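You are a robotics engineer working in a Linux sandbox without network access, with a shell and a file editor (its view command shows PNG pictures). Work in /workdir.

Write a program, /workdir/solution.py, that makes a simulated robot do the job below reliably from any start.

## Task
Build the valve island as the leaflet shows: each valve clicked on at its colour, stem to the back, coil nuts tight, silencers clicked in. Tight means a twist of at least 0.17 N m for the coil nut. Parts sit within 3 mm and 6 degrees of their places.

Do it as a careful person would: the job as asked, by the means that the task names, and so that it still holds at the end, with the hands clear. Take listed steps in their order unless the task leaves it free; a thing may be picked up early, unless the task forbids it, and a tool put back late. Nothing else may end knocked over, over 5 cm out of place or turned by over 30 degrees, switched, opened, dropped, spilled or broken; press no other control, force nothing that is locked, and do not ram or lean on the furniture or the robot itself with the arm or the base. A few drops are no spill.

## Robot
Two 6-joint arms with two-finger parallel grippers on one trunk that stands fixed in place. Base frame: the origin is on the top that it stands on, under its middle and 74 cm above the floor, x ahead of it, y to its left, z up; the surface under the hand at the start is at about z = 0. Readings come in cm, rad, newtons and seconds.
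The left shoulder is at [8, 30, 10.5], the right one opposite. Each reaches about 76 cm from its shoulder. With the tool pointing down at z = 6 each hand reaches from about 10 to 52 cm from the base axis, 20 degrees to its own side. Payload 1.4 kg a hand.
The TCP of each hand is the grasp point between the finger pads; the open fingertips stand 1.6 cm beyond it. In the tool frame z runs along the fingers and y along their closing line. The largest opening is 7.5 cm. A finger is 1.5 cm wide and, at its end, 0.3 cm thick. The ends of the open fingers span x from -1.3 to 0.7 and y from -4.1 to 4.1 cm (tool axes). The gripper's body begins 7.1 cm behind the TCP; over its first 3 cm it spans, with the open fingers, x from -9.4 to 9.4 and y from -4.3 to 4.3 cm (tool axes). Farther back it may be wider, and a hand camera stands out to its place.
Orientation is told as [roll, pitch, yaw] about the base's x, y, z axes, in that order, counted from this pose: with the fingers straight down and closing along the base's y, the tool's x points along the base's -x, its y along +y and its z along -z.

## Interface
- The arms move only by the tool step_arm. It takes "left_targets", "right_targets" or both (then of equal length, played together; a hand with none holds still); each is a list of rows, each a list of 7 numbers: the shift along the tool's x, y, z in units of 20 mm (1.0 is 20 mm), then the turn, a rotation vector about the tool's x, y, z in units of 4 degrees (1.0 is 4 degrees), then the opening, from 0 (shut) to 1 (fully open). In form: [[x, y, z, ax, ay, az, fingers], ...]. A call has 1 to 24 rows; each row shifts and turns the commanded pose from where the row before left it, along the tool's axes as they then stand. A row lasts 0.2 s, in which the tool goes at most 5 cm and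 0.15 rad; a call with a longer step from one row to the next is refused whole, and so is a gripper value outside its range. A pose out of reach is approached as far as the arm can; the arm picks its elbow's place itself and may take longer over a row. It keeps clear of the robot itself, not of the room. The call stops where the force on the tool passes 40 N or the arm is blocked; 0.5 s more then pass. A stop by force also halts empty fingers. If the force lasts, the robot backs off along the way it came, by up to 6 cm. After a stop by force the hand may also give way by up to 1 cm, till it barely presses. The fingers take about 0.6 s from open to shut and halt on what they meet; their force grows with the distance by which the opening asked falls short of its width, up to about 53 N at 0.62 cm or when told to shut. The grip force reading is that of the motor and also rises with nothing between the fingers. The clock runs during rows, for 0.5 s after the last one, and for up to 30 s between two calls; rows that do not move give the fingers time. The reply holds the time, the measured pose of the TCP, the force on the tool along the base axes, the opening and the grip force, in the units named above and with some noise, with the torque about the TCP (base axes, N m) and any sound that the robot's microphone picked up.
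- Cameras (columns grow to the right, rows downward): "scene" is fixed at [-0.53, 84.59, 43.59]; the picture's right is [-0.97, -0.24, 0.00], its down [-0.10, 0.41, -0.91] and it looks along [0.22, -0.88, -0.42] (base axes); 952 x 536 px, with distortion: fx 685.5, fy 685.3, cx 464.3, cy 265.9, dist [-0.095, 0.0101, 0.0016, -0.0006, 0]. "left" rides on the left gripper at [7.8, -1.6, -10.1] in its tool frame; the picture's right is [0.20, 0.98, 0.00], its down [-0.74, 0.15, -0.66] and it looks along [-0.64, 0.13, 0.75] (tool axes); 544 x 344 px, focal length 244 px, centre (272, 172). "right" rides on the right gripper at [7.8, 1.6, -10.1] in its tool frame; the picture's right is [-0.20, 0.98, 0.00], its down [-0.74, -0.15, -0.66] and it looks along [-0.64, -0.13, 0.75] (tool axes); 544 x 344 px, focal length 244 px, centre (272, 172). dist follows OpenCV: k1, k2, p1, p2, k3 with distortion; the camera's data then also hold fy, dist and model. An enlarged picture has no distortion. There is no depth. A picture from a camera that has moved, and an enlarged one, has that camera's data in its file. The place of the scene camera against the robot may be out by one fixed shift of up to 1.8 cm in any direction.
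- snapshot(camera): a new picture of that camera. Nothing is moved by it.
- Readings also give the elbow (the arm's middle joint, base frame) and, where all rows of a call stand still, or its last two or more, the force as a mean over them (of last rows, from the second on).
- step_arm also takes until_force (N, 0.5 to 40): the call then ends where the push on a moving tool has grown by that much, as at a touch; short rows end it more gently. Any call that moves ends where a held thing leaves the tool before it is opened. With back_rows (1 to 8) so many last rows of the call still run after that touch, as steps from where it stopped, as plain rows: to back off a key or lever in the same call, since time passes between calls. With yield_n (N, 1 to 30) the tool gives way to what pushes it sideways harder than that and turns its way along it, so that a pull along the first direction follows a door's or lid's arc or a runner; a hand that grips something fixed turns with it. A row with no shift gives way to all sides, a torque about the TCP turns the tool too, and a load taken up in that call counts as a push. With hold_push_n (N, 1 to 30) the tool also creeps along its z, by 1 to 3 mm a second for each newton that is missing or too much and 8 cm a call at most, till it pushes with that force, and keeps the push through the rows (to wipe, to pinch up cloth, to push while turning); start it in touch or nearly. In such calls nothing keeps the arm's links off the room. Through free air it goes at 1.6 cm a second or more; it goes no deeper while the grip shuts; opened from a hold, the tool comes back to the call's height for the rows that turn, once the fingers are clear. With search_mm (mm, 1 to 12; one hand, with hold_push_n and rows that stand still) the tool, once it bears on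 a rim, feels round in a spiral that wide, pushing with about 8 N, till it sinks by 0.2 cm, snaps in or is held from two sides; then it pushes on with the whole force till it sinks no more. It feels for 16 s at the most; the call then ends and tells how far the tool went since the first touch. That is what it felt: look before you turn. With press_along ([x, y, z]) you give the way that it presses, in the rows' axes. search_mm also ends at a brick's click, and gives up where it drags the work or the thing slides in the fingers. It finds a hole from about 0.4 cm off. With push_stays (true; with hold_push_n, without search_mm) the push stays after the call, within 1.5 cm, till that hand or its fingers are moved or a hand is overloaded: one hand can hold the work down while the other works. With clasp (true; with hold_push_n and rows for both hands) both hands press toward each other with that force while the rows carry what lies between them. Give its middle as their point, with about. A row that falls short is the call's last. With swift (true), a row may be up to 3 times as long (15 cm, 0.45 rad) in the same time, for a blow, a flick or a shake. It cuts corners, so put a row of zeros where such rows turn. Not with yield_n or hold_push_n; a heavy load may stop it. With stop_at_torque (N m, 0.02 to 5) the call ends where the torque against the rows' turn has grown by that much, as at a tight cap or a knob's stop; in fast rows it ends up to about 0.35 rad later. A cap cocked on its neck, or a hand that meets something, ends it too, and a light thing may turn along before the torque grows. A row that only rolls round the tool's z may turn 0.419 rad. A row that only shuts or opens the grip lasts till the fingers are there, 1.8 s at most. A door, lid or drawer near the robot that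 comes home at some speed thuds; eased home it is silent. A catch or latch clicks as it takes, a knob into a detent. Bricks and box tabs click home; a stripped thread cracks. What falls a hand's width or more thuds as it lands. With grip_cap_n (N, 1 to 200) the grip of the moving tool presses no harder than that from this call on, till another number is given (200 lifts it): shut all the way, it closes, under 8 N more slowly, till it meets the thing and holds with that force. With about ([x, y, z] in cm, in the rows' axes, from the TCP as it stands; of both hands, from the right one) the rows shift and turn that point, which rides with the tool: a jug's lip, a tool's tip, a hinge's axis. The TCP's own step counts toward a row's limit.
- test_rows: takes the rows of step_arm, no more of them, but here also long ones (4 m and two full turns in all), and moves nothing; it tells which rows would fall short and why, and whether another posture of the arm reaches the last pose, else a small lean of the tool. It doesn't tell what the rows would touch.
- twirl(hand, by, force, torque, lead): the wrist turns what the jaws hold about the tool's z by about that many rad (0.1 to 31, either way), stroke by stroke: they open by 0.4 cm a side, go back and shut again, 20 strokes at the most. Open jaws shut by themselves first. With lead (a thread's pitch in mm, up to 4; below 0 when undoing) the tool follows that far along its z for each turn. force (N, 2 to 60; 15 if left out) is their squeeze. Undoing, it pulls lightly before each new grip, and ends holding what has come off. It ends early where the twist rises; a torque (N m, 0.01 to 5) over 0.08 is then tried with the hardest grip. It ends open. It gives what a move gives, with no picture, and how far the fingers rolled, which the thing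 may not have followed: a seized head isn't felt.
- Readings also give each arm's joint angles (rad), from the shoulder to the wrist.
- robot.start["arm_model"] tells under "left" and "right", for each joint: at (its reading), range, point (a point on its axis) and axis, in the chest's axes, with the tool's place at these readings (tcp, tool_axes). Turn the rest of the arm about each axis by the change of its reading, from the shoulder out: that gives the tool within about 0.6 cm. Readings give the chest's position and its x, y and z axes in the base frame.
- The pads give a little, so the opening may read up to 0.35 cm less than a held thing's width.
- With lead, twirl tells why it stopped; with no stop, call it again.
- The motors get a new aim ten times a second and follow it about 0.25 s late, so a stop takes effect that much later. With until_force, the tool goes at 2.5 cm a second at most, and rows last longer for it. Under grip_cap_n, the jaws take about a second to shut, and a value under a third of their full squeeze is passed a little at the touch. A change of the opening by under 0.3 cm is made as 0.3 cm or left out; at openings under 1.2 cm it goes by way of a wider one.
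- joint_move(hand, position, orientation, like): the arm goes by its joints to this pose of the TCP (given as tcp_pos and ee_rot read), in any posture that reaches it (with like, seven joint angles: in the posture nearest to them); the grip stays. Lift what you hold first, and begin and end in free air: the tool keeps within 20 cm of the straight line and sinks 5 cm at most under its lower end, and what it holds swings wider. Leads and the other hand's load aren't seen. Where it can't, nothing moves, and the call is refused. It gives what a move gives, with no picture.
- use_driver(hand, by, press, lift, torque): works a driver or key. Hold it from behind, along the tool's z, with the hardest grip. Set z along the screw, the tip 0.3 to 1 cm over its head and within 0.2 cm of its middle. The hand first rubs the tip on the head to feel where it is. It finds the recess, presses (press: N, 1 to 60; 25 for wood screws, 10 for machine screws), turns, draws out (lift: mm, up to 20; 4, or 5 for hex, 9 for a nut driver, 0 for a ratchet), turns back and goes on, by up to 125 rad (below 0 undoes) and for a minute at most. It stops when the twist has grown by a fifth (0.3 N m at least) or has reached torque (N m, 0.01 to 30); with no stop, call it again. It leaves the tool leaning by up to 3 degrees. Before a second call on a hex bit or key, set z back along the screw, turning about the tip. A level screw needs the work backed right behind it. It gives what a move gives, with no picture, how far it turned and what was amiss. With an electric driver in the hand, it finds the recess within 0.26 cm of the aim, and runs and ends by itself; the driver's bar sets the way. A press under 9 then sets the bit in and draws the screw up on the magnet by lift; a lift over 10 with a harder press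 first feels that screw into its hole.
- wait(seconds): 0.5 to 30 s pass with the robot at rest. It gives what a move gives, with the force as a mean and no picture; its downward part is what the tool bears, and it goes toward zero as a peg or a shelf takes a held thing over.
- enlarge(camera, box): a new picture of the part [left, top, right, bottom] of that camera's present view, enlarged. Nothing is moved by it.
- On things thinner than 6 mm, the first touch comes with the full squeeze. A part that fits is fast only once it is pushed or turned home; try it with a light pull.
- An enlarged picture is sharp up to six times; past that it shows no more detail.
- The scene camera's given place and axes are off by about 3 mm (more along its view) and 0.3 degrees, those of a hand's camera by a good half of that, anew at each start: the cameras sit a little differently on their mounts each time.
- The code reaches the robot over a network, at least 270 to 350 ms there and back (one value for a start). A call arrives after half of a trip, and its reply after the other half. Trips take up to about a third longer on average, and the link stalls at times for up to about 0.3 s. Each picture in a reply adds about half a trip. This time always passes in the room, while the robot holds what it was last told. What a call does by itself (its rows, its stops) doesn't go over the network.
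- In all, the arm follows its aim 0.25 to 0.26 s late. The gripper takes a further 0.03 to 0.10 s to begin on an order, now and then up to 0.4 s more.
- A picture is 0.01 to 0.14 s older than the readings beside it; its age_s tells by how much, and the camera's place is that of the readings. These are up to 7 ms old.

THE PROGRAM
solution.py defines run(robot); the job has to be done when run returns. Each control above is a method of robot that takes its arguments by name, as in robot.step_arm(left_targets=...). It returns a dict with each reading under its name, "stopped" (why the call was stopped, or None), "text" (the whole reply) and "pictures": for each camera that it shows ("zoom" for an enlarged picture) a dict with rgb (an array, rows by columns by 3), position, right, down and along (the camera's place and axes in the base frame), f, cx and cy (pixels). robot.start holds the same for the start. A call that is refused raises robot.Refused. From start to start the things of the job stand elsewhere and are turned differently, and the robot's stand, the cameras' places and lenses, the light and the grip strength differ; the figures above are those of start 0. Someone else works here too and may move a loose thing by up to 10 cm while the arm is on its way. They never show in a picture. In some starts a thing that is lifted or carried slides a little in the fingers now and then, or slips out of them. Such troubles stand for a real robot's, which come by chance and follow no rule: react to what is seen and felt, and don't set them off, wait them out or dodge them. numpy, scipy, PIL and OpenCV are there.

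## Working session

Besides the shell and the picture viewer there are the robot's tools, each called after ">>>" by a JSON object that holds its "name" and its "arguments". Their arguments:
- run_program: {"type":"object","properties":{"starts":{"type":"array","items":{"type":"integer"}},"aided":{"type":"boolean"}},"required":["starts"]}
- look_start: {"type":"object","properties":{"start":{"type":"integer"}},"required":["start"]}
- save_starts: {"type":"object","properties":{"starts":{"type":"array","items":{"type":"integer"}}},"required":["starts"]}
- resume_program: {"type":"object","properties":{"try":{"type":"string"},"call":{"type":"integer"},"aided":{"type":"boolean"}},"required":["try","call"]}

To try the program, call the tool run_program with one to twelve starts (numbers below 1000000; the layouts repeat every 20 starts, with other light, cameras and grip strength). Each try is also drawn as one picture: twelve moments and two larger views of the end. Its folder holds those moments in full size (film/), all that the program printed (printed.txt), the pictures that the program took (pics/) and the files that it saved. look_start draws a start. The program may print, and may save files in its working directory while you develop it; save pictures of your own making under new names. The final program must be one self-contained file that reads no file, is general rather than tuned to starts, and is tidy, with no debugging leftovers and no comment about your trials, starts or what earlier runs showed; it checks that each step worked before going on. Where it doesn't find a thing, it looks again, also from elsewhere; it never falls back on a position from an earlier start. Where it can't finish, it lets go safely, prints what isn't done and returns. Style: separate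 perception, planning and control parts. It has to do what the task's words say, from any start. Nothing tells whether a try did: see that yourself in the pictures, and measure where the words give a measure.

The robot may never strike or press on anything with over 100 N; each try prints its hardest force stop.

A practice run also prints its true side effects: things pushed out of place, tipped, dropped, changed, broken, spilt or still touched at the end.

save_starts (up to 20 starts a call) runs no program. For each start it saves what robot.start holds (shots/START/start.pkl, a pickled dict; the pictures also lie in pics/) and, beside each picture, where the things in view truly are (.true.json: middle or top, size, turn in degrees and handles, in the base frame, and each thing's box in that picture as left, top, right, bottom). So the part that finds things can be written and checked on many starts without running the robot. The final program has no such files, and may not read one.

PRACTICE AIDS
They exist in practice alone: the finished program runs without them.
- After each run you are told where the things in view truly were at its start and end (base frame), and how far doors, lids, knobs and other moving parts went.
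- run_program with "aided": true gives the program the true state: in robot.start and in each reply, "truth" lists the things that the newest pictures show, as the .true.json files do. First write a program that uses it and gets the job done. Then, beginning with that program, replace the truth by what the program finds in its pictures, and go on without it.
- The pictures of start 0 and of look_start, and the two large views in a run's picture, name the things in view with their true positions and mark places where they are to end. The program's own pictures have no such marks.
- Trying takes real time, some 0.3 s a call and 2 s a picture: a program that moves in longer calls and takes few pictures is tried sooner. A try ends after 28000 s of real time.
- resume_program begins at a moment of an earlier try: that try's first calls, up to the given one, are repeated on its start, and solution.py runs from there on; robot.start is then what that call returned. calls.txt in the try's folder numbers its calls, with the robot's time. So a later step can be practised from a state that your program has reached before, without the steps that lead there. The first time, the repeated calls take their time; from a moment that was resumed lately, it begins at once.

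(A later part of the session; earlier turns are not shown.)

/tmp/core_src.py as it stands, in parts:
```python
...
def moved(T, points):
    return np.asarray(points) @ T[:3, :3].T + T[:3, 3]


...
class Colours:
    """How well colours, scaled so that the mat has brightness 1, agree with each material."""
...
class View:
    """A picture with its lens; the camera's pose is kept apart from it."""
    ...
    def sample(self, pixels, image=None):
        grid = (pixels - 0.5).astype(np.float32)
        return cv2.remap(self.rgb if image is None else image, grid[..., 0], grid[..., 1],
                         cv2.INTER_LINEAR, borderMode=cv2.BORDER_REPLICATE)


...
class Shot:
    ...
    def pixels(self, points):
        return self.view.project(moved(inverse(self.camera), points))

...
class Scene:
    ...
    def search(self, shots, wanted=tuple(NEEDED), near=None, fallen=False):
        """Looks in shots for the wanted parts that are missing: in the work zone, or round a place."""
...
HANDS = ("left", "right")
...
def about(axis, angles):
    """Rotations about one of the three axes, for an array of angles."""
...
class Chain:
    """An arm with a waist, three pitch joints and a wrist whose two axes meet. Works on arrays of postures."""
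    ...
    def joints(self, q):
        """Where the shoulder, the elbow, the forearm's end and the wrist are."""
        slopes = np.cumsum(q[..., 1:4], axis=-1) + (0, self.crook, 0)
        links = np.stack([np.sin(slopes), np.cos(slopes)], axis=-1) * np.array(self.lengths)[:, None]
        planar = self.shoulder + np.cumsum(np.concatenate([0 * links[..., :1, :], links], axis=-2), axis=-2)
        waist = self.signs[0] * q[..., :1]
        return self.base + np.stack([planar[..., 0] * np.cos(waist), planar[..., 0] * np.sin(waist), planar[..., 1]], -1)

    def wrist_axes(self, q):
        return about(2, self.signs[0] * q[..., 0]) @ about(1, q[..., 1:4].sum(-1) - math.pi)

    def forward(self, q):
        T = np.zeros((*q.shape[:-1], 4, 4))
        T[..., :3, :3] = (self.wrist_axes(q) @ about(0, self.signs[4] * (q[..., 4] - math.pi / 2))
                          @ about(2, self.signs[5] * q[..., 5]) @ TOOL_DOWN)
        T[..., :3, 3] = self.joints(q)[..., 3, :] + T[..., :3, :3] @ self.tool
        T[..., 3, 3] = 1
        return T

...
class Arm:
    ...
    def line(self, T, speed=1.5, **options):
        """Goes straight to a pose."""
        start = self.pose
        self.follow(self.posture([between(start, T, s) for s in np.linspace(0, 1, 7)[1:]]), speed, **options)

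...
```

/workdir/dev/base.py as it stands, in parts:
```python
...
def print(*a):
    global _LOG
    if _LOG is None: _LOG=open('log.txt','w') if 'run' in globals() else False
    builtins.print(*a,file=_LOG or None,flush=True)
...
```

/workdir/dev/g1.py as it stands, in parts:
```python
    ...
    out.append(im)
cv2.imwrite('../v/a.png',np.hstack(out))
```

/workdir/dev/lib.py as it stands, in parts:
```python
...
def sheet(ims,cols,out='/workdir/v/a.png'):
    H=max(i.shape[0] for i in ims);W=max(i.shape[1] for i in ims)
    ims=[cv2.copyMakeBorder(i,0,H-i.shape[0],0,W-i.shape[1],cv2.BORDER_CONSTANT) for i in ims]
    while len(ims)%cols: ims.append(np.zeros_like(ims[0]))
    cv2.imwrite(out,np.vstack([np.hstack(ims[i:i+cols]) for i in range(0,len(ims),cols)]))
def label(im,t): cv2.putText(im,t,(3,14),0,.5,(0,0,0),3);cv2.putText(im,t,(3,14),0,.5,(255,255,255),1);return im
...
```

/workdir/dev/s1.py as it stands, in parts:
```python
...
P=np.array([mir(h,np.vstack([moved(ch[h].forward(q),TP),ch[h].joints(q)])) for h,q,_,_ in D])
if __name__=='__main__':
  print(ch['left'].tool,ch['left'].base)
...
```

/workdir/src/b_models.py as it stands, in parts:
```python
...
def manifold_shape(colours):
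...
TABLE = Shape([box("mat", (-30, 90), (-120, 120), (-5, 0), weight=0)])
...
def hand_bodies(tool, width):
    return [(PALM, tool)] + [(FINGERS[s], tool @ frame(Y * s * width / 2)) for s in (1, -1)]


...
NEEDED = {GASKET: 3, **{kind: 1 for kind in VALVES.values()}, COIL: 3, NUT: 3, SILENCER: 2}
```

```bash
cd /workdir/dev; cat lib.py; cat > s4.py <<'E'
from lib import *
import re
m,c,out=pickle.load(open(glob.glob('../runs/034*/self2.pkl')[0],'rb'))
ch={h:Chain(m[h],np.array(c)) for h in HANDS};C=ch['left']
D=[];last=[]
for h,Q,op,t in out:
    f=re.search(r'\(row (\d+): (.*?); short by ([\d.]+) cm and ([\d.]+)',t)
    k=int(f[1])-1 if f else len(Q)
    for i in range(max(0,k-2),k): D.append((h,Q[i],0,0,op))
    if f: D.append((h,Q[k],1 if 'body' in f[2] else 2 if 'other' in f[2] else 3,float(f[3]),op))
    T=C.forward(Q[min(k,len(Q)-1)]);tip=moved(T,1.3*Z)-C.base;az=math.atan2(tip[1],tip[0])
    R=about(2,-az)@T[:3,:3]
    last.append((np.hypot(*tip[:2])+(float(f[3]) if f else 0),tip[2],az,bool(f),R[0,2],R[1,2],R[0,0],R[1,0],op,k))
last=np.array(last);L=np.array([d[2] for d in D])
if __name__=='__main__':
  print(np.bincount(L),collections.Counter(re.search(r'\(row \d+: (.*?);',t)[1] for _,_,_,t in out if '(row' in t))
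  low=last[(last[:,1]<.8)&(last[:,-1]>3)]
  print('r z az fail zr zt xr xt op');print(low[np.argsort(low[:,0])][:25].round(2))
  im=np.full((400,900,3),255,np.uint8)
  for r in range(6,19): cv2.line(im,(0,400-(r-5)*28),(900,400-(r-5)*28),(220,)*3);cv2.putText(im,str(r),(0,400-(r-5)*28),0,.4,0)
  for p in low:
      col=(0,0,255) if p[3] else (0,170,0)
      cv2.circle(im,(int(225+p[4]*230),int(400-(p[0]-5)*28)),2,col,-1);cv2.circle(im,(int(675+p[2]*110),int(400-(p[0]-5)*28)),2,col,-1)
  cv2.imwrite('../v/a.png',im)
E
python s4.py
```

```text
import glob,os,pickle,sys,time,json
_src=''.join(open(f).read() for f in sorted(glob.glob('/workdir/src/[a-y]_*.py')))
def show(*a): pass
def log(*a): pass
def truth_of(*a): return ''
open('/tmp/core_src.py','w').write(_src)
exec(compile(_src,'/tmp/core_src.py','exec'))
np.set_printoptions(precision=3,suppress=True,linewidth=170)
def rpose(r,h):
    a=r[h+'_ee_rot'];return frame(r[h+'_tcp_pos'],rotation(Z*a[2])@rotation(Y*a[1])@rotation(X*a[0])@np.diag([-1.,1,-1]))
def rcam(p):
    U,_,V=np.linalg.svd(np.c_[p['right'],p['down'],p['along']]);return frame(p['position'],U@V)
def draw(view,fits,s=1,img=None,flip=True):
    im=np.clip(view.rgb*view.balance,0,255).astype(np.uint8)[:,:,::-1].copy() if img is None else img
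    if s!=1 and img is None: im=cv2.resize(im,None,fx=s,fy=s,interpolation=cv2.INTER_CUBIC)
    for f in fits:
        e=f.edges
        if e is None: continue
        px=view.project(moved(inverse(e.camera)@f.pose,e.points));w=e.nearest(e.linearised(f.pose)[0],1.5)[1]
        for p,k in zip(px,w): cv2.circle(im,(int((p[0]*s-.5)*16),int((p[1]*s-.5)*16)),12,(0,255,0) if k>.4 else (255,0,255),-1,cv2.LINE_AA,4)
    return im[::-1,::-1].copy() if flip else im
def sheet(ims,cols,out='/workdir/v/a.png'):
    H=max(i.shape[0] for i in ims);W=max(i.shape[1] for i in ims)
    ims=[cv2.copyMakeBorder(i,0,H-i.shape[0],0,W-i.shape[1],cv2.BORDER_CONSTANT) for i in ims]
    while len(ims)%cols: ims.append(np.zeros_like(ims[0]))
    cv2.imwrite(out,np.vstack([np.hstack(ims[i:i+cols]) for i in range(0,len(ims),cols)]))
def label(im,t): cv2.putText(im,t,(3,14),0,.5,(0,0,0),3);cv2.putText(im,t,(3,14),0,.5,(255,255,255),1);return im
def load_survey(path):
    d=pickle.load(open(path,'rb'))
    for s in d['shots']: s['pic']['rgb']=cv2.imdecode(s['pic']['rgb'],1)
    return d
[1800  884] Counter({"the arm would meet the robot's body": 884})
r z az fail zr zt xr xt op
[[ 6.    0.33 -0.86  0.   -0.11 -0.75 -0.09 -0.64  0.4  13.  ]
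 [ 6.    0.66 -0.18  0.   -0.28 -0.34 -0.57 -0.69  3.2  13.  ]
 [ 6.    0.64 -0.87  0.   -0.69 -0.3  -0.6  -0.26  0.4  13.  ]
 [ 6.    0.55 -0.56  0.   -0.56 -0.63 -0.35 -0.4   3.2  13.  ]
 [ 6.    0.43 -0.97  0.   -0.44 -0.47 -0.52 -0.56  0.4  13.  ]
 [ 6.    0.54 -0.13  0.   -0.55 -0.37 -0.62 -0.42  4.4  13.  ]
 [ 6.    0.46  0.4   0.   -0.68 -0.29 -0.61 -0.27  0.4  13.  ]
 [ 6.    0.26 -0.97  0.   -0.5  -0.51 -0.49 -0.5   3.2  13.  ]
 [ 6.    0.26 -0.69  0.   -0.67 -0.4  -0.54 -0.32  4.4  13.  ]
 [ 6.    0.54 -0.65  0.   -0.4  -0.4  -0.59 -0.58  3.2  13.  ]
 [ 6.    0.57  0.33  0.   -0.68 -0.32 -0.6  -0.28  4.4  13.  ]
 [ 6.    0.41  0.25  0.   -0.63 -0.44 -0.53 -0.37  3.2  13.  ]
 [ 6.    0.35  0.13  0.   -0.51 -0.39 -0.61 -0.47  4.4  13.  ]
 [ 6.    0.6  -0.87  0.   -0.61 -0.5  -0.47 -0.39  3.2  13.  ]
 [ 6.    0.58 -0.37  0.   -0.27 -0.55 -0.35 -0.71  4.4  13.  ]
 [ 6.4   0.24 -0.74  1.   -0.54 -0.31 -0.68 -0.39  7.   12.  ]
 [ 6.4   0.43  0.43  1.   -0.68  0.41 -0.52  0.31  3.2  12.  ]
 [ 6.4   0.3  -1.12  1.   -0.55 -0.52 -0.48 -0.45  4.4  12.  ]
 [ 6.5   0.38 -0.81  1.   -0.14 -0.58 -0.19 -0.78  0.4  12.  ]
 [ 6.5   0.28 -0.39  1.   -0.64 -0.22 -0.7  -0.24  4.4  12.  ]
 [ 6.6   0.52 -1.26  1.   -0.5  -0.64 -0.35 -0.45  4.4  12.  ]
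 [ 6.6   0.28 -0.57  1.   -0.52 -0.29 -0.7  -0.4   4.4  12.  ]
 [ 6.6   0.38  0.1   1.   -0.64 -0.21 -0.7  -0.23  4.4  12.  ]
 [ 6.6   0.38  0.36  1.   -0.73  0.04 -0.68  0.04  3.2  12.  ]
 [ 6.8   0.65  0.02  1.   -0.49 -0.28 -0.71 -0.41  4.4  12.  ]]
```

View /workdir/v/a.png

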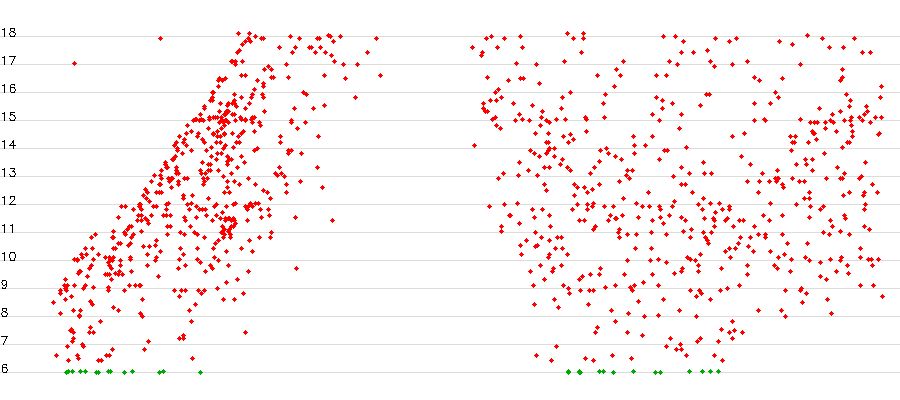

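```bash
cd /workdir/dev; cat > s5.py <<'E'
from lib import *
import s1,s4
from scipy.optimize import minimize
ch=s4.ch
D=[(*d,4.0) for d in s1.D]+s4.D;L=np.array([d[2] for d in D]);short=np.array([d[3] for d in D])
def mir(h,p): return p*(1,1 if h=='left' else -1,1)
def seg(p,a,b):
    a=np.asarray(a,float);b=np.asarray(b,float);d=b-a
    t=np.clip(((p-a)*d).sum(-1)/((d*d).sum(-1)+1e-9),0,1);return np.linalg.norm(p-a-t[...,None]*d,axis=-1)
Tm=np.array([ch[d[0]].forward(d[1]) for d in D]);J=np.array([mir(d[0],ch[d[0]].joints(d[1])) for d in D]);S=np.array([1 if d[0]=='left' else -1 for d in D]);OP=np.array([d[4] for d in D])
WX=np.array([mir(d[0],ch[d[0]].wrist_axes(d[1])[:,0]) for d in D])
M=np.stack([S*0+1,S,S*0+1],1)[:,None]
def tool(P,op=0):
    P=np.asarray(P,float);Q=P[None]*M+np.sign(P[:,1])[None,:,None]*M*Y*OP[:,None,None]/2*op
    return (np.einsum('nij,nkj->nki',Tm[:,:3,:3],Q)+Tm[:,None,:3,3])*M
G=dict(tip=tool([(x,y*.2,1.6) for x in(.6,-.7) for y in(1,-1)],1),
 root=tool([(x,y*w,z) for x,w,z in((.7,2.3,-6),(-5.6,1.7,-4),(-9.4,2.3,-5.6),(-2.7,.75,-.7)) for y in(1,-1)],1),
 palm=tool([(x,y,z) for x in(-9.4,-4.3,.8) for y in(-4.3,0,4.3) for z in(-9.4,-6.4)]),
 neck=tool([(-4.4,0,z) for z in(-11,-14,-17)]),wrist=np.stack([J[:,2],J[:,3],J[:,3]+5*WX],1))
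nm='tip root palm neck wrist lens stalk lx ly lz baseR baseH shR upR tR tH poleR px ouR ofR'.split()
x0=np.array([0,.4,.5,3.6,4,2,1.1,8.7,-1.8,-10.9,5,7,5,4.3,5,6,3.5,-12,5,7.5])
oj=ch['right'].joints(np.array([-0.8, -0.4, 1.75, 1.35, 1.57, 0.8]))
def parts(x):
    lens=x[7:10];H=[*G.values(),tool([lens]),tool(np.linspace((-1.4,0,-12),lens,5)[:-1])]
    g=np.concatenate([[i]*a.shape[1] for i,a in enumerate(H)]);H=np.concatenate(H,1);r=x[g];r[g==0]=0
    ds=[seg(H,(6,30,0),(6,30,x[11]))-x[10],np.linalg.norm(H-J[:,None,0],axis=2)-x[12],np.where(g==4,99,seg(H,J[:,None,0],J[:,None,1])-x[13]),
        seg(H,(0,0,0),(0,0,x[15]))-x[14],seg(H,(0,0,0),(x[17],0,60))-x[16],seg(H,(6,-30,0),(6,-30,x[11]))-x[10],seg(H,oj[0],oj[1])-x[18],seg(H,oj[1],oj[2])-x[19]]
    return np.array(ds)-r,g
def loss(x):
    d=parts(x)[0].min((0,2));return (np.minimum(np.logaddexp(0,np.where(L>0,d+.5*np.minimum(short,1),-d)/.3),8)).sum()+.1*((x-x0)**2).sum()
if __name__=='__main__':
  r=minimize(loss,x0,method='L-BFGS-B',options=dict(maxiter=40,eps=.02));x=r.x;print(r.fun,dict(zip(nm,x.round(1).tolist())));np.save('/tmp/x.npy',x)
  p,g=parts(x);d=p.min((0,2));print('missed',np.sort(d[(L>0)&(d>0)]).round(1)[-40:],'false',np.sort(d[(L==0)&(d<0)]).round(1)[:40])
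  who=collections.Counter((int(p[:,i].min(1).argmin()),nm[g[p[:,i].min(0).argmin()]]) for i in np.flatnonzero(L>0));print(who)
  print(collections.Counter((int(p[:,i].min(1).argmin()),nm[g[p[:,i].min(0).argmin()]]) for i in np.flatnonzero((L>0)&(d>.5))))
  print(collections.Counter((int(p[:,i].min(1).argmin()),nm[g[p[:,i].min(0).argmin()]]) for i in np.flatnonzero((L==0)&(d<-.5))))
E
time python s5.py
```

```text
[1800  260   26]
2644.1196935885314 {'tip': -0.0, 'root': -0.1, 'palm': 0.1, 'neck': 3.3, 'wrist': 3.6, 'lens': 1.1, 'stalk': 1.8, 'lx': 8.5, 'ly': -1.8, 'lz': -13.2, 'baseR': 4.2, 'baseH': 7.0, 'shR': 4.5, 'upR': 5.5, 'tR': 5.4, 'tH': 3.6, 'poleR': 4.2, 'px': -17.2, 'ouR': 4.6, 'ofR': 7.8}
missed [2.8 2.8 2.8 2.9 2.9 2.9 2.9 3.  3.  3.  3.  3.  3.1 3.1 3.2 3.2 3.3 3.3 3.3 3.4 3.4 3.4 3.4 3.5 3.7 3.7 3.7 3.7 3.7 3.8 3.9 4.  4.  4.1 4.2 4.3 4.4 4.4 4.5 4.6] false [-2.  -1.8 -1.6 -1.6 -1.6 -1.5 -1.5 -1.4 -1.4 -1.4 -1.3 -1.3 -1.3 -1.2 -1.2 -1.2 -1.2 -1.1 -1.1 -1.1 -1.1 -1.1 -1.1 -1.1 -1.  -1.  -1.  -1.  -1.  -1.  -1.  -1.  -1.
 -0.9 -0.9 -0.9 -0.9 -0.9 -0.9 -0.9]
Counter({(2, 'lens'): 477, (2, 'palm'): 338, (2, 'stalk'): 69, (2, 'root'): 48, (4, 'wrist'): 47, (2, 'neck'): 29, (4, 'palm'): 19, (3, 'root'): 18, (4, 'lens'): 17, (3, 'palm'): 17, (7, 'wrist'): 12, (4, 'root'): 12, (3, 'tip'): 10, (2, 'tip'): 10, (6, 'wrist'): 9, (3, 'wrist'): 7, (4, 'stalk'): 6, (0, 'tip'): 6, (6, 'root'): 5, (4, 'neck'): 4, (7, 'palm'): 3, (3, 'neck'): 3, (6, 'palm'): 1, (6, 'lens'): 1, (5, 'tip'): 1, (5, 'root'): 1})
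Counter({(2, 'palm'): 123, (2, 'lens'): 61, (2, 'root'): 11, (2, 'stalk'): 11, (2, 'neck'): 11, (4, 'wrist'): 2, (2, 'tip'): 2, (3, 'root'): 2, (3, 'palm'): 1, (4, 'lens'): 1, (6, 'root'): 1, (7, 'wrist'): 1, (6, 'wrist'): 1, (0, 'tip'): 1})
Counter({(2, 'palm'): 62, (2, 'lens'): 17, (2, 'stalk'): 11, (2, 'root'): 7, (2, 'neck'): 6, (4, 'stalk'): 2, (0, 'tip'): 2, (4, 'lens'): 1, (4, 'palm'): 1, (4, 'wrist'): 1, (3, 'tip'): 1, (3, 'root'): 1, (3, 'wrist'): 1})
real	1m44.808s
user	1m40.886s
sys	0m7.887s
```

```bash
cd /workdir/dev; cat > s6.py <<'E'
from lib import *
import s4
from scipy.optimize import least_squares
C=s4.C
import re
B=[]
for h,Q,op,t in s4.out:
    f=re.search(r'\(row (\d+): (.*?); short by ([\d.]+) cm and ([\d.]+)',t)
    if f and int(f[1])>4:
        k=int(f[1])-1;s=float(f[3]);step=np.linalg.norm(C.forward(Q[k])[:3,3]-C.forward(Q[k-1])[:3,3])
        if Q[k][0]<1.0: B.append((Q[k],Q[k-1],s,float(f[4]),step,op))
q=np.array([b[0] for b in B]);qp=np.array([b[1] for b in B]);sh=np.array([b[2:] for b in B])
if __name__=='__main__':
  print(len(B),np.percentile(sh[:,0],[5,25,50,75,95]),np.percentile(sh[:,1],[5,25,50,75,95]))
  qb=(q+qp)/2;T=C.forward(qb);J=C.joints(qb);Ti=np.linalg.inv(T)
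  ims=[]
  for name,P in (('shoulder',J[:,0]),('base z8',np.tile(C.base+8*Z,(len(T),1)))):
    p=np.einsum('nij,nj->ni',Ti[:,:3,:3],P)+Ti[:,:3,3]
    im=np.full((440,560,3),255,np.uint8);f=lambda u,v:(int(280+u*12),int(220-v*12))
    for u in range(-20,21,5): cv2.line(im,f(u,-20),f(u,20),(220,)*3 if u else (120,)*3);cv2.line(im,f(-25,u),f(25,u),(220,)*3 if u else (120,)*3)
    for a in p: cv2.circle(im,f(a[0],a[1]),2,cv2.applyColorMap(np.uint8([[np.clip((-a[2])*16,0,255)]]),cv2.COLORMAP_JET)[0,0].tolist(),-1)
    ims.append(label(im,name))
  sheet(ims,2)
E
python s6.py
```

```text
592 [0.4   0.6   1.    1.2   1.945] [0. 0. 0. 0. 0.]
```

View /workdir/v/a.png

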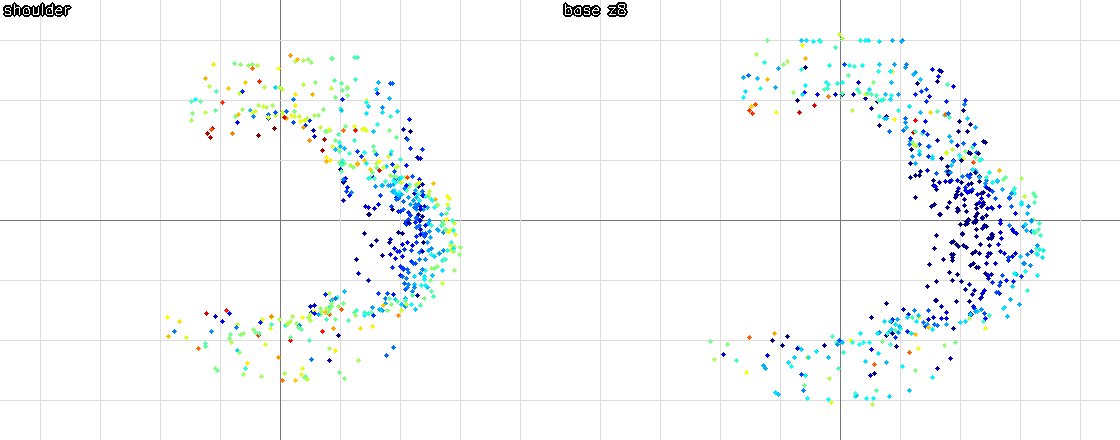

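```bash
cd /workdir/dev; cat >> s6.py <<'E'
  ims=[]
  for c,lo,hi,name in((sh[:,3],0,7.5,'op'),(qb[:,0],-2,1,'waist'),(qb[:,1],0,1.6,'q1'),(qb[:,4]-1.57,-.9,.9,'lean')):
    p=np.einsum('nij,nj->ni',Ti[:,:3,:3],J[:,0])+Ti[:,:3,3]
    im=np.full((380,560,3),255,np.uint8);f=lambda u,v:(int(280+u*12),int(190-v*12))
    for u in range(-20,21,5): cv2.line(im,f(u,-20),f(u,20),(220,)*3 if u else (120,)*3);cv2.line(im,f(-25,u),f(25,u),(220,)*3 if u else (120,)*3)
    for a,v in zip(p,c): cv2.circle(im,f(a[0],a[1]),2,cv2.applyColorMap(np.uint8([[np.clip((v-lo)/(hi-lo)*255,0,255)]]),cv2.COLORMAP_JET)[0,0].tolist(),-1)
    ims.append(label(im,name))
  sheet(ims,2)
E
python s6.py
```

```text
592 [0.4   0.6   1.    1.2   1.945] [0. 0. 0. 0. 0.]
```

View /workdir/v/a.png

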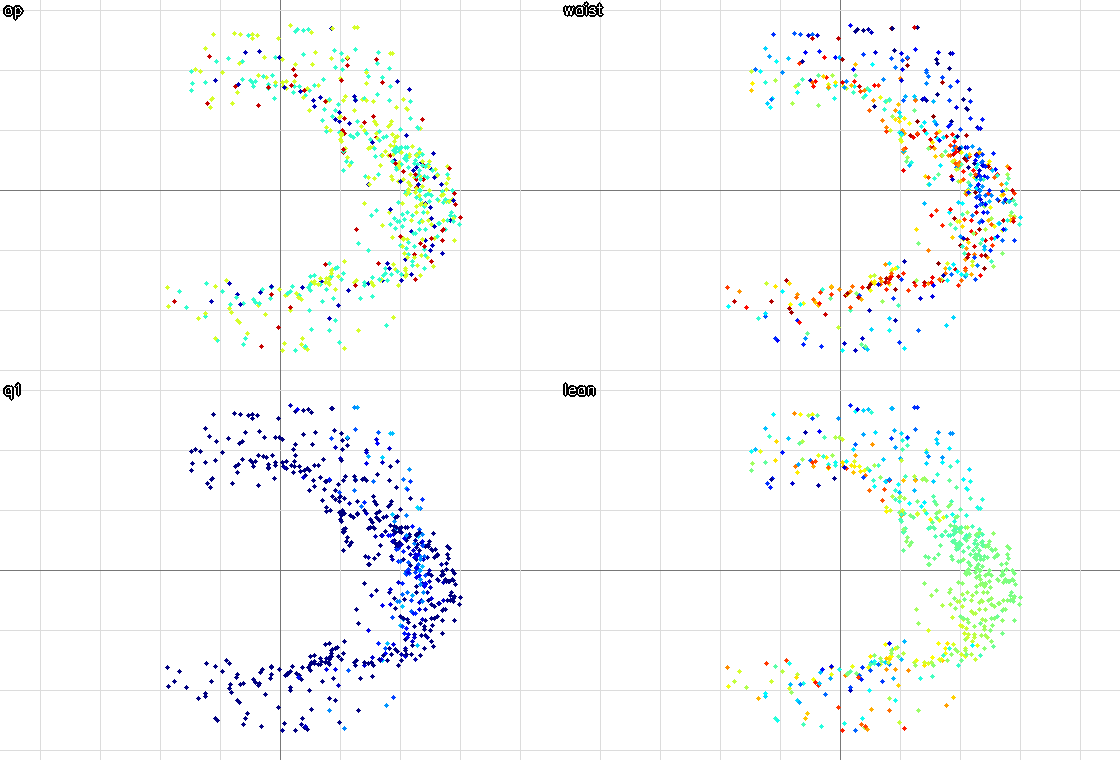

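```bash
cd /workdir/dev; cat > s7.py <<'E'
from s5 import *
nm='tip root palm neck wrist lens stalk lx ly lz bx by bz shR upR tR tH poleR px ouR ofR cR cH pl'.split()
x0=np.array([0,.4,.5,3.6,4,2,1.1,8.7,-1.8,-10.9,4.3,11,7,5,4.3,5,6,3.5,-12,5,7.5,4,8,-9.4])
def boxd(p,c,h):
    e=np.abs(p-c)-h;return np.linalg.norm(np.maximum(e,0),axis=-1)+np.minimum(e.max(-1),0)
G['root']=np.concatenate([G['root'],tool([(.65,y*w,z) for w,z in((.75,-.7),(1.5,-3.3)) for y in(1,-1)],1)],1)
def parts(x):
    lens=x[7:10];G['palm']=tool([(a,y,z) for a in np.linspace(x[23],.8,4) for y in(-4.3,0,4.3) for z in(-9.4,-6.4)]);H=[*G.values(),tool([lens]),tool(np.linspace((-1.4,0,-12),lens,5)[:-1])]
    g=np.concatenate([[i]*a.shape[1] for i,a in enumerate(H)]);H=np.concatenate(H,1);r=x[g];r[g==0]=0
    ds=[boxd(H,(6,30,0),x[10:13]),np.linalg.norm(H-J[:,None,0],axis=2)-x[13],np.where(g==4,99,seg(H,J[:,None,0],J[:,None,1])-x[14]),
        seg(H,(0,0,0),(0,0,x[16]))-x[15],seg(H,(0,0,0),(x[18],0,60))-x[17],boxd(H,(6,-30,0),x[10:13]),seg(H,oj[0],oj[1])-x[19],seg(H,oj[1],oj[2])-x[20],seg(H,(6,30,0),(6,30,x[22]))-x[21]]
    return np.array(ds)-r,g
def res(x):
    d=parts(x)[0].min((0,2));return np.r_[np.maximum(0,np.where(L>0,d+.5*np.minimum(short,1),-d)),.15*(x-x0)]
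if __name__=='__main__':
  from scipy.optimize import least_squares
  r=least_squares(res,x0,loss='soft_l1',f_scale=.4,diff_step=None,max_nfev=25);x=r.x;print(r.cost,dict(zip(nm,x.round(1).tolist())));np.save('/tmp/x.npy',x)
  p,g=parts(x);d=p.min((0,2));print('missed',np.sort(d[(L>0)&(d>0)]).round(1)[-40:],(d[L>0]>.3).sum(),'false',np.sort(d[(L==0)&(d<0)]).round(1)[:40],(d[L==0]<-.3).sum())
  for m in(L>0,(L>0)&(d>.5),(L==0)&(d<-.5)): print(collections.Counter((int(p[:,i].min(1).argmin()),nm[g[p[:,i].min(0).argmin()]]) for i in np.flatnonzero(m)))
E
time python s7.py
```

```text
[1800  260   26]
39.37740322872503 {'tip': 0.0, 'root': 1.5, 'palm': 1.6, 'neck': 3.6, 'wrist': 4.8, 'lens': 3.2, 'stalk': 1.1, 'lx': 8.3, 'ly': -1.8, 'lz': -12.4, 'bx': 2.1, 'by': 9.0, 'bz': 7.1, 'shR': 3.3, 'upR': 3.1, 'tR': 4.0, 'tH': 4.3, 'poleR': 2.4, 'px': -15.9, 'ouR': 3.4, 'ofR': 6.8, 'cR': 3.0, 'cH': 8.0, 'pl': -9.1}
missed [0.2 0.3 0.3 0.3 0.3 0.3 0.3 0.3 0.3 0.4 0.4 0.4 0.4 0.4 0.4 0.5 0.5 0.5 0.5 0.5 0.5 0.5 0.5 0.5 0.5 0.6 0.6 0.6 0.7 0.7 0.8 0.8 0.8 1.  1.1 1.1 1.2 1.2 1.2 1.9] 36 false [-1.8 -1.7 -1.6 -1.4 -1.2 -1.2 -1.2 -1.1 -1.1 -1.1 -1.  -1.  -1.  -1.  -0.9 -0.9 -0.9 -0.9 -0.9 -0.9 -0.9 -0.9 -0.9 -0.8 -0.8 -0.8 -0.8 -0.8 -0.8 -0.8 -0.8 -0.8 -0.7
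 -0.7 -0.7 -0.7 -0.7 -0.7 -0.7 -0.7] 132
Counter({(2, 'lens'): 324, (0, 'root'): 247, (1, 'palm'): 131, (0, 'palm'): 120, (1, 'lens'): 78, (4, 'wrist'): 46, (1, 'root'): 40, (3, 'root'): 26, (4, 'lens'): 18, (3, 'palm'): 18, (0, 'tip'): 16, (4, 'palm'): 15, (4, 'root'): 14, (0, 'lens'): 14, (7, 'wrist'): 11, (6, 'wrist'): 9, (3, 'wrist'): 6, (3, 'tip'): 5, (6, 'root'): 4, (5, 'root'): 4, (1, 'wrist'): 4, (7, 'palm'): 3, (8, 'root'): 3, (3, 'neck'): 3, (3, 'lens'): 2, (0, 'wrist'): 2, (4, 'neck'): 2, (4, 'stalk'): 1, (6, 'palm'): 1, (6, 'lens'): 1, (5, 'palm'): 1, (2, 'palm'): 1})
Counter({(0, 'root'): 7, (2, 'lens'): 2, (3, 'palm'): 1, (5, 'palm'): 1, (6, 'wrist'): 1, (3, 'tip'): 1, (1, 'palm'): 1, (0, 'palm'): 1, (2, 'palm'): 1, (0, 'tip'): 1, (4, 'wrist'): 1})
Counter({(0, 'root'): 30, (2, 'lens'): 10, (1, 'palm'): 6, (0, 'tip'): 5, (4, 'lens'): 4, (1, 'root'): 3, (0, 'palm'): 3, (1, 'lens'): 2, (0, 'lens'): 1, (4, 'palm'): 1, (4, 'wrist'): 1, (6, 'root'): 1, (3, 'lens'): 1, (5, 'root'): 1, (5, 'tip'): 1, (3, 'root'): 1, (3, 'wrist'): 1, (0, 'wrist'): 1, (1, 'wrist'): 1})
real	1m12.981s
user	1m10.488s
sys	0m4.551s
```

```bash
cd /workdir; for s in 6 8 11; do grep -v "every row" runs/031_start$s/log.txt | awk '/STATE p12/,0' | grep -v -E "push|off seat coil|off seat .* valve" | cut -c1-200 | head -32; done
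```

```text
[1782 c752 p107] STATE p12
[1795 c756 p108] take silencer right shift [ 0.24 -0.09 -0.13] tilt 0 open 3.8 q 0.79 TRUTH [44.1, -19.0, 0.9] yaw -86.0 tilt 91 err [ 0.04 -0.03 -0.11] -> None
[1806 c763 p108]   at grasp [-0.13 -0.03 -0.  ] width 1.65 1.8 60.5
[1808 c765 p109]   grip q 0.87 share 0.95 [ 0.02  0.02  0.09 -0.02  0.35 -0.03]
[1825 c770 p110]   grip q 0.86 share 0.95 [-0.01  0.    0.01 -0.   -0.04  0.12]
[1853 c781 p111] locate failed 0.46 1.00 [20.   -2.1   0.94] TRUTH [20.6, -3.0, 0.9] yaw -139.0 tilt 91 err [0.08 0.33 0.04]
[1853 c781 p111] TROUBLE the silencer is not where it was
[1860 c785 p112] find silencer [20.  -2.1  0. ] 1 0
[1866 c788 p113] locate failed 0.42 1.00 [20.05 -2.28  0.93] TRUTH [20.6, -3.0, 0.9] yaw -139.0 tilt 91 err [0.12 0.14 0.03]
[1866 c788 p113] TROUBLE the silencer is not where it was
[1870 c791 p114] find silencer [20.05 -2.28  0.  ] 1 0
[1875 c794 p115] locate failed 0.43 1.00 [20.07 -2.27  0.92] TRUTH [20.6, -3.0, 0.9] yaw -139.0 tilt 91 err [0.15 0.16 0.02]
[1875 c794 p115] TROUBLE the silencer is not where it was
[1880 c797 p116] find silencer [20.07 -2.27  0.  ] 1 0
[1887 c800 p117] locate failed 0.40 1.00 [20.07 -2.26  0.92] TRUTH [20.6, -3.0, 0.9] yaw -139.0 tilt 91 err [0.14 0.17 0.02]
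[1887 c800 p117] TROUBLE the silencer is not where it was
[1892 c803 p118] find silencer [20.07 -2.26  0.  ] 1 0
[1898 c806 p119] locate failed 0.43 1.00 [20.1  -2.27  0.93] TRUTH [20.6, -3.0, 0.9] yaw -139.0 tilt 91 err [0.17 0.15 0.03]
[1898 c806 p119] TROUBLE the silencer is not where it was
[1903 c809 p120] find silencer [20.1  -2.27  0.  ] 1 0
[1909 c812 p121] locate failed 0.42 1.00 [20.11 -2.32  0.92] TRUTH [20.6, -3.0, 0.9] yaw -139.0 tilt 91 err [0.18 0.1  0.02]
[1909 c812 p121] TROUBLE the silencer is not where it was
[1913 c815 p122] find silencer [20.11 -2.32  0.  ] 1 0
[1919 c818 p123] locate failed 0.41 1.00 [20.09 -2.3   0.92] TRUTH [20.6, -3.0, 0.9] yaw -139.0 tilt 91 err [0.16 0.13 0.02]
[1919 c818 p123] TROUBLE the silencer is not where it was
[1923 c821 p124] find silencer [20.09 -2.3   0.  ] 1 0
[1929 c824 p125] locate failed 0.49 1.00 [20.13 -2.31  0.92] TRUTH [20.6, -3.0, 0.9] yaw -139.0 tilt 91 err [0.21 0.11 0.02]
[1929 c824 p125] TROUBLE the silencer is not where it was
[1936 c826 p125] END real 1137 s cpu 93
[1662 c685 p99] STATE p12
[1679 c691 p100] locate failed 0.51 1.00 [ 41.63 -11.73   0.91] TRUTH [42.9, -11.7, 0.9] yaw 179.0 tilt 91 err [-0.38 -0.04  0.01]
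[1679 c691 p100] TROUBLE the silencer is not where it was
[1683 c694 p101] find silencer [ 41.63 -11.73   0.  ] 1 0
[1688 c697 p102] take silencer right shift [-0.04  0.16  0.05] tilt 45 open 3.8 q 0.60 TRUTH [42.9, -11.7, 0.9] yaw 179.0 tilt 91 err [-0.1   0.16  0.07] -> -10.85
[1695 c701 p102]   at grasp [0.01 0.12 0.16] width 1.63 1.8 59.8
[1698 c703 p103]   grip q 0.38 share 0.96 [ 0.26 -0.07  0.13  0.04 -0.19 -0.01]
[1706 c707 p104]   grip q 0.92 share 0.95 [ 0.2  -0.03  0.06 -0.05 -0.07 -0.07]
[1712 c711 p105]   grip q 0.91 share 0.94 [ 0.    0.02  0.   -0.07  0.02 -0.04]
[1712 c711 p105]   over [-0.07  0.02  1.79  0.24  0.39 -0.  ] TRUTH [29.2, -3.0, 5.4] yaw -51.0 tilt 0 err [0.03 0.04 0.09]
[1716 c713 p105]   entered [ 0.1   0.11  0.17  0.35 -1.12  0.  ] [-0.3, 0.8, 2.4]
[1722 c716 p105]    TEXT heard: snap
[1728 c720 p106]   off seat silencer q 0.84 0.84 share 1.00 [-0.02  0.03 -0.    0.05  0.22  0.  ] TRUTH [29.2, -3.0, 3.7] yaw -51.0 tilt 0 err [ 0.07  0.03 -0.  ]
[1728 c720 p106] STATE p13
[1734 c723 p107] take silencer right shift [ 0.03  0.15 -0.06] tilt 9 open 5.7 q 0.67 TRUTH [43.9, -0.1, 0.9] yaw 70.0 tilt 91 err [-0.21  0.13 -0.03] -> None
[1746 c730 p107]   at grasp [0.09 0.03 0.08] width 4.88 5.0 59.7
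[1749 c732 p108]   grip q 0.85 share 0.99 [-0.08  0.01  0.11 -0.3  -0.12  0.26]
[1755 c735 p109]   grip q 0.83 share 0.99 [-0.   -0.    0.   -0.1  -0.    0.05]
[1779 c746 p110] locate failed 0.49 1.00 [ 23.   -11.65   0.94] TRUTH [23.1, -13.0, 0.9] yaw 35.0 tilt 91 err [0.34 0.59 0.04]
[1779 c746 p110] TROUBLE the silencer is not where it was
[1795 c753 p111] find silencer [ 23.   -11.65   0.  ] 1 0
[1812 c760 p112] locate failed 0.45 1.00 [ 22.65 -12.15   0.9 ] TRUTH [23.1, -13.0, 0.9] yaw 35.0 tilt 91 err [-0.    0.09  0.  ]
[1812 c760 p112] TROUBLE the silencer is not where it was
[1824 c766 p113] find silencer [ 22.65 -12.15   0.  ] 1 0
[1837 c772 p114] locate failed 0.47 1.00 [ 22.45 -12.17   0.91] TRUTH [23.1, -13.0, 0.9] yaw 35.0 tilt 91 err [-0.2   0.07  0.01]
[1837 c772 p114] TROUBLE the silencer is not where it was
[1842 c775 p115] find silencer [ 22.45 -12.17   0.  ] 1 0
[1848 c778 p116] take silencer left shift [ 0.68 -0.25  0.18] tilt 37 open 3.8 q 0.59 TRUTH [23.1, -13.0, 0.9] yaw 35.0 tilt 91 err [ 0.5  -0.73  0.22] -> 10.85
[1856 c783 p116]   at grasp [-0.06 -0.01  0.21] width 1.72 1.8 60.3
[1859 c785 p117]   grip q 0.36 share 0.97 [ 0.31  0.08  0.1  -0.13 -2.01 -0.08]
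[1874 c789 p118]   grip q 0.87 share 0.97 [ 0.62 -0.02 -0.25 -0.38 -1.2  -0.5 ]
[1882 c794 p119]   grip q 0.88 share 0.97 [ 0.05 -0.01 -0.06  0.02  0.08  0.01]
[1805 c747 p108] STATE p12
[1824 c753 p109] take silencer right shift [ 0.09  0.21 -0.06] tilt 0 open 7.0 q 0.66 TRUTH [33.0, -18.7, 0.9] yaw 6.0 tilt 91 err [ 0.05  0.22 -0.05] -> None
[1831 c757 p109]   at grasp [-0.04  0.05 -0.14] width 4.9 5.0 53.3
[1834 c759 p110]   grip q 0.89 share 0.98 [-0.41  0.08  0.15 -0.35 -0.71  0.53]
[1845 c763 p111]   grip q 0.90 share 0.98 [-0.04 -0.01  0.05  0.04 -0.04  0.03]
[1872 c774 p112] take silencer left shift [ 0.72 -0.44  0.16] tilt 44 open 3.8 q 0.57 TRUTH [28.5, -17.5, 0.9] yaw -92.0 tilt 91 err [ 0.6  -0.09  0.19] -> 10.85
[1872 c774 p112] TROUBLE the silencer has moved
[1878 c778 p113] take silencer left shift [-0.32  0.1   0.08] tilt 45 open 3.8 q 0.59 TRUTH [28.5, -17.5, 0.9] yaw -92.0 tilt 91 err [0.29 0.01 0.29] -> 10.85
[1885 c783 p113]   at grasp [ 0.02 -0.01  0.01] width 1.65 1.8 54.2
[1888 c785 p114]   grip q 0.58 share 0.96 [ 0.07  0.14 -0.18  0.17 -0.88  0.29]
[1895 c788 p115]   grip q 0.86 share 0.96 [ 0.01  0.01  0.01  0.03 -0.04  0.04]
[1903 c793 p116]   grip q 0.87 share 0.96 [ 0.01 -0.    0.03 -0.01  0.05 -0.01]
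[1903 c793 p116]   over [ 0.13 -0.03  1.79 -0.84 -0.39  0.  ] TRUTH [19.4, 8.7, 5.5] yaw 20.0 tilt 1 err [ 0.08  0.08 -0.01]
[1909 c796 p116]   entered [ 0.09  0.01  0.27  0.02 -0.69  0.  ] [-1.9, -2.1, 3.0]
[1914 c799 p116]    TEXT heard: snap
[1921 c803 p117]   off seat silencer q 0.83 0.83 share 1.00 [-0.05 -0.04  0.04  0.18  0.2   0.  ] TRUTH [19.2, 8.6, 3.7] yaw 19.0 tilt 0 err [0.18 0.05 0.04]
[1921 c803 p117] STATE p13
[1933 c808 p118] take silencer right shift [-0.15 -0.08 -0.06] tilt 20 open 7.0 q 0.72 TRUTH [41.8, -8.0, 0.9] yaw -79.0 tilt 91 err [-0.01 -0.13 -0.02] -> None
[1945 c815 p118]   at grasp [-0.12  0.13  0.19] width 4.86 5.0 53.6
[1947 c817 p119]   grip q 0.75 share 0.99 [ 0.04  0.01  0.48 -0.25  0.08 -0.73]
[1955 c821 p120]   grip q 0.80 share 1.00 [-0.03 -0.01  0.04 -0.03 -0.08  0.06]
[1969 c828 p121] take silencer right shift [ 0.78  0.71 -0.09] tilt 45 open 3.8 q 0.64 TRUTH [33.7, -21.0, 0.9] yaw -111.0 tilt 91 err [-0.03  0.04 -0.04] -> -10.85
[1969 c828 p121] TROUBLE the silencer has moved
[1971 c831 p122] take silencer right shift [ 0.09  0.05 -0.05] tilt 45 open 3.8 q 0.65 TRUTH [33.7, -21.0, 0.9] yaw -111.0 tilt 91 err [ 0.06  0.08 -0.09] -> -10.85
[1977 c835 p122]   at grasp [-0.13  0.01  0.03] width 1.63 1.8 54.0
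[1980 c837 p123]   grip q 0.61 share 0.92 [-0.02  0.04  0.08 -0.03  0.01  0.01]
[1989 c841 p124]   grip q 0.88 share 0.92 [-0.01  0.    0.03 -0.04  0.12 -0.04]
[1995 c845 p125]   grip q 0.92 share 0.91 [ 0.01  0.01  0.02 -0.07 -0.14 -0.06]
[1995 c845 p125]   over [-0.   -0.01  1.78  0.39  0.33  0.  ] TRUTH [19.2, -13.0, 5.5] yaw -57.0 tilt 1 err [ 0.14  0.02 -0.02]
[1999 c847 p125]   entered [ 0.15 -0.04  0.57 -0.17 -0.44 -0.  ] [-0.7, 2.0, 3.5]
[2005 c850 p125]    TEXT heard: snap
[2012 c854 p126]   off seat silencer q 0.80 0.81 share 1.00 [-0.04  0.03 -0.11  0.03  0.56 -0.  ] TRUTH [19.2, -13.0, 3.7] yaw -57.0 tilt 0 err [ 0.14  0.1  -0.11]
```

```bash
cd /workdir; python - <<'E'
import cv2,numpy as np
ims=[]
for s,n in((6,111),(6,113),(8,100),(8,103),(8,110),(11,112)):
    im=cv2.imread('runs/031_start%d/f%03d.jpg'%(s,n));cv2.putText(im,'%d/%d'%(s,n),(3,14),0,.5,(255,255,255),1);ims.append(im)
cv2.imwrite('v/a.png',np.vstack([np.hstack(ims[i:i+2]) for i in (0,2,4)]))
E
```

```text
(no output)
```

View /workdir/v/a.png

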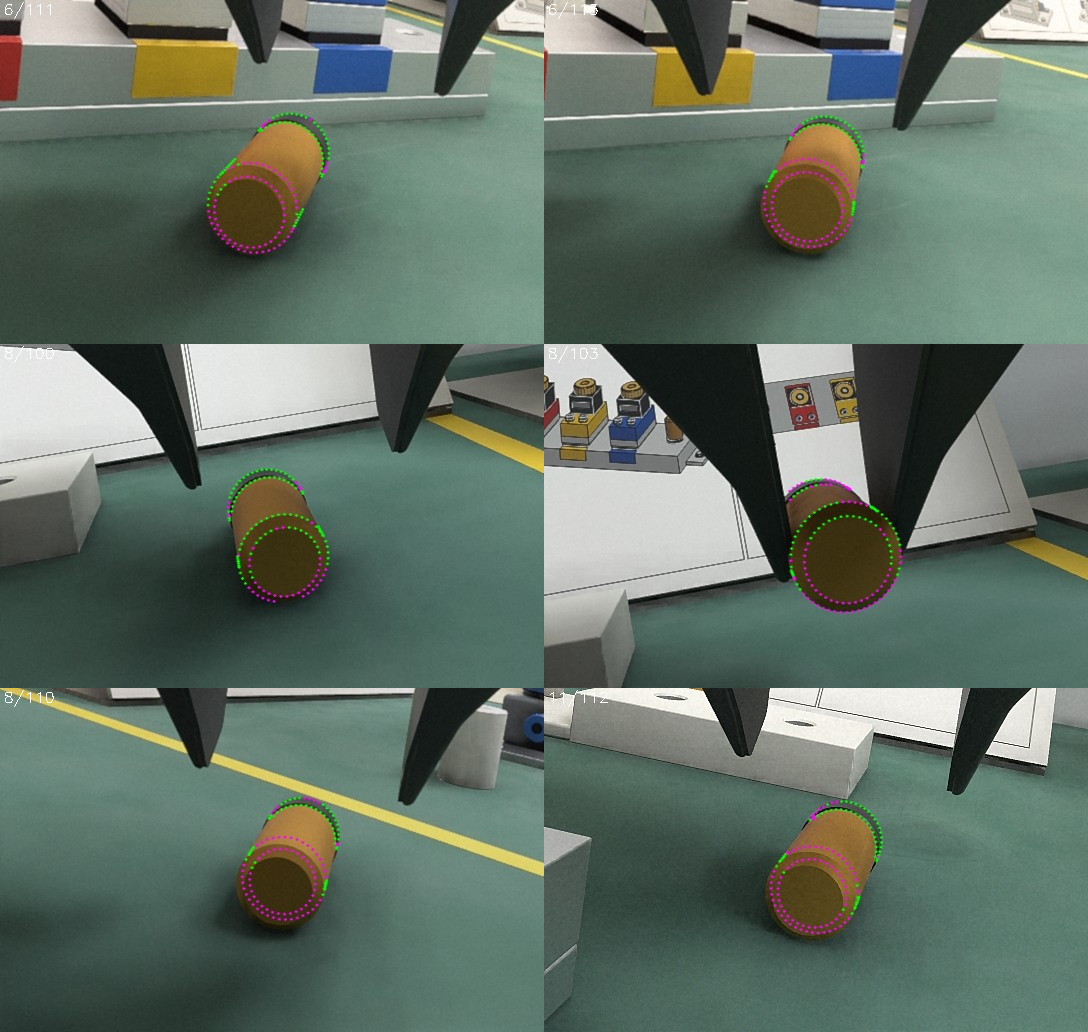

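```bash
cd /workdir/dev; cat sub.py t3.py; cat > t4.py <<'E'
from lib import *
def load(run):
    f=open(run+'/fits.pkl','rb');o=[]
    while True:
        try: o.append(pickle.load(f))
        except EOFError: return o
class S(Shot):
    def __init__(s,d):
        pic=dict(d['pic']);pic['rgb']=cv2.imdecode(pic['rgb'],1);s.view=View(pic,d['balance']);s._c=d['camera'];s._t=d['tool'];s.width=d['width']
    camera=property(lambda s:s._c);tool=property(lambda s:s._t)
KN={k.name:k for k in NEEDED}
def others(d,s):
    o=[(KN[n].shape,p) for n,p in d['parts'] if not(n==d['name'] and np.linalg.norm(moved(p,KN[n].body)-moved(d['pose'],KN[n].body))<1.6)]
    return s.hand_bodies()+o+[(manifold_shape(d['colours']),d['manifold']),(TABLE,np.eye(4))]
if __name__=='__main__':
  for r,n in((6,111),(8,100),(8,103),(8,110),(11,112)):
    d=[d for d in load('../runs/031_start%d'%r) if d['n']==n][-1];s=S(d)
    c=Colours(s.view.sample(s.pixels(moved(d['pose'],[(0,0,5),(0,0,4)]))[None]));print(r,n,c.hue,c.value,c.chroma)
E
python t4.py
```

```text
def sub(p,a,b):
    p='/workdir/src/'+p;s=open(p).read();assert s.count(a)>=1,(p,a);open(p,'w').write(s.replace(a,b))
def span(p,a,z,b):
    """replace from marker a up to (not including) marker z"""
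    p='/workdir/src/'+p;s=open(p).read();i=s.index(a);j=len(s) if z is None else s.index(z,i+1);open(p,'w').write(s[:i]+b+s[j:])
from tune import *
import tune
A=[r for r in records('027*') if r['name']=='silencer']
R=[r for r in A if r['n'] in(113,114,115,116,117,118,119,121,129)]
def make(r,rb=.9,rt=.7,ch=.2,rc=.95,hc=.5,sp=1.4,rs=.5):
    return Shape([cylinder("orange",(0,0,sp+hc),rb,5-sp-hc-ch),cylinder("orange",(0,0,5-ch),rt,ch,rims=(1,)),cylinder("black",(0,0,sp),rc,hc),cylinder("black",(0,0,0),rs,sp)])
def refit2(r,shape,sd=.3,count=400):
    prep(r);return fit_model(r['view'],r['camera'],shape,r['pose'],spread(sd,2*DEG),r['others'],count=count)
tune.refit=refit2
p=dict(rb=.9,rt=.7,ch=.2,rc=.95,hc=.5,sp=1.4,rs=.5)
for it in range(2):
  p=scan(R,make,p,['rb','rt','rc'],(-.05,-.025,0,.025,.05))
  p=scan(R,make,p,['ch','hc','sp'])
print(p)
ims=[]
for r in R:
    f=refit2(r,make(r,**p));print(r['n'],f.quality,(inverse(r['pose'])@f.pose)[:3,3],f.pose[:3,3]);ims.append(picture(r,[f]))
    v=r['view'];px=v.project(moved(inverse(r['camera'])@f.pose,[(0,0,5),(.5,0,5),(0,0,3)]));c=Colours(v.sample(px[None]));print('    ',c.hue,c.chroma,c.value)
sheet(ims,3)
6 111 [[46.455 45.808]] [[0.517 0.541]] [[0.648 0.652]]
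8 100 [[44.656 45.251]] [[0.552 0.514]] [[0.634 0.663]]
8 103 [[43.876 44.535]] [[0.53  0.525]] [[0.643 0.671]]
8 110 [[42.95  45.244]] [[0.425 0.443]] [[0.659 0.64 ]]
11 112 [[42.602 42.932]] [[0.725 0.74 ]] [[0.629 0.632]]
```

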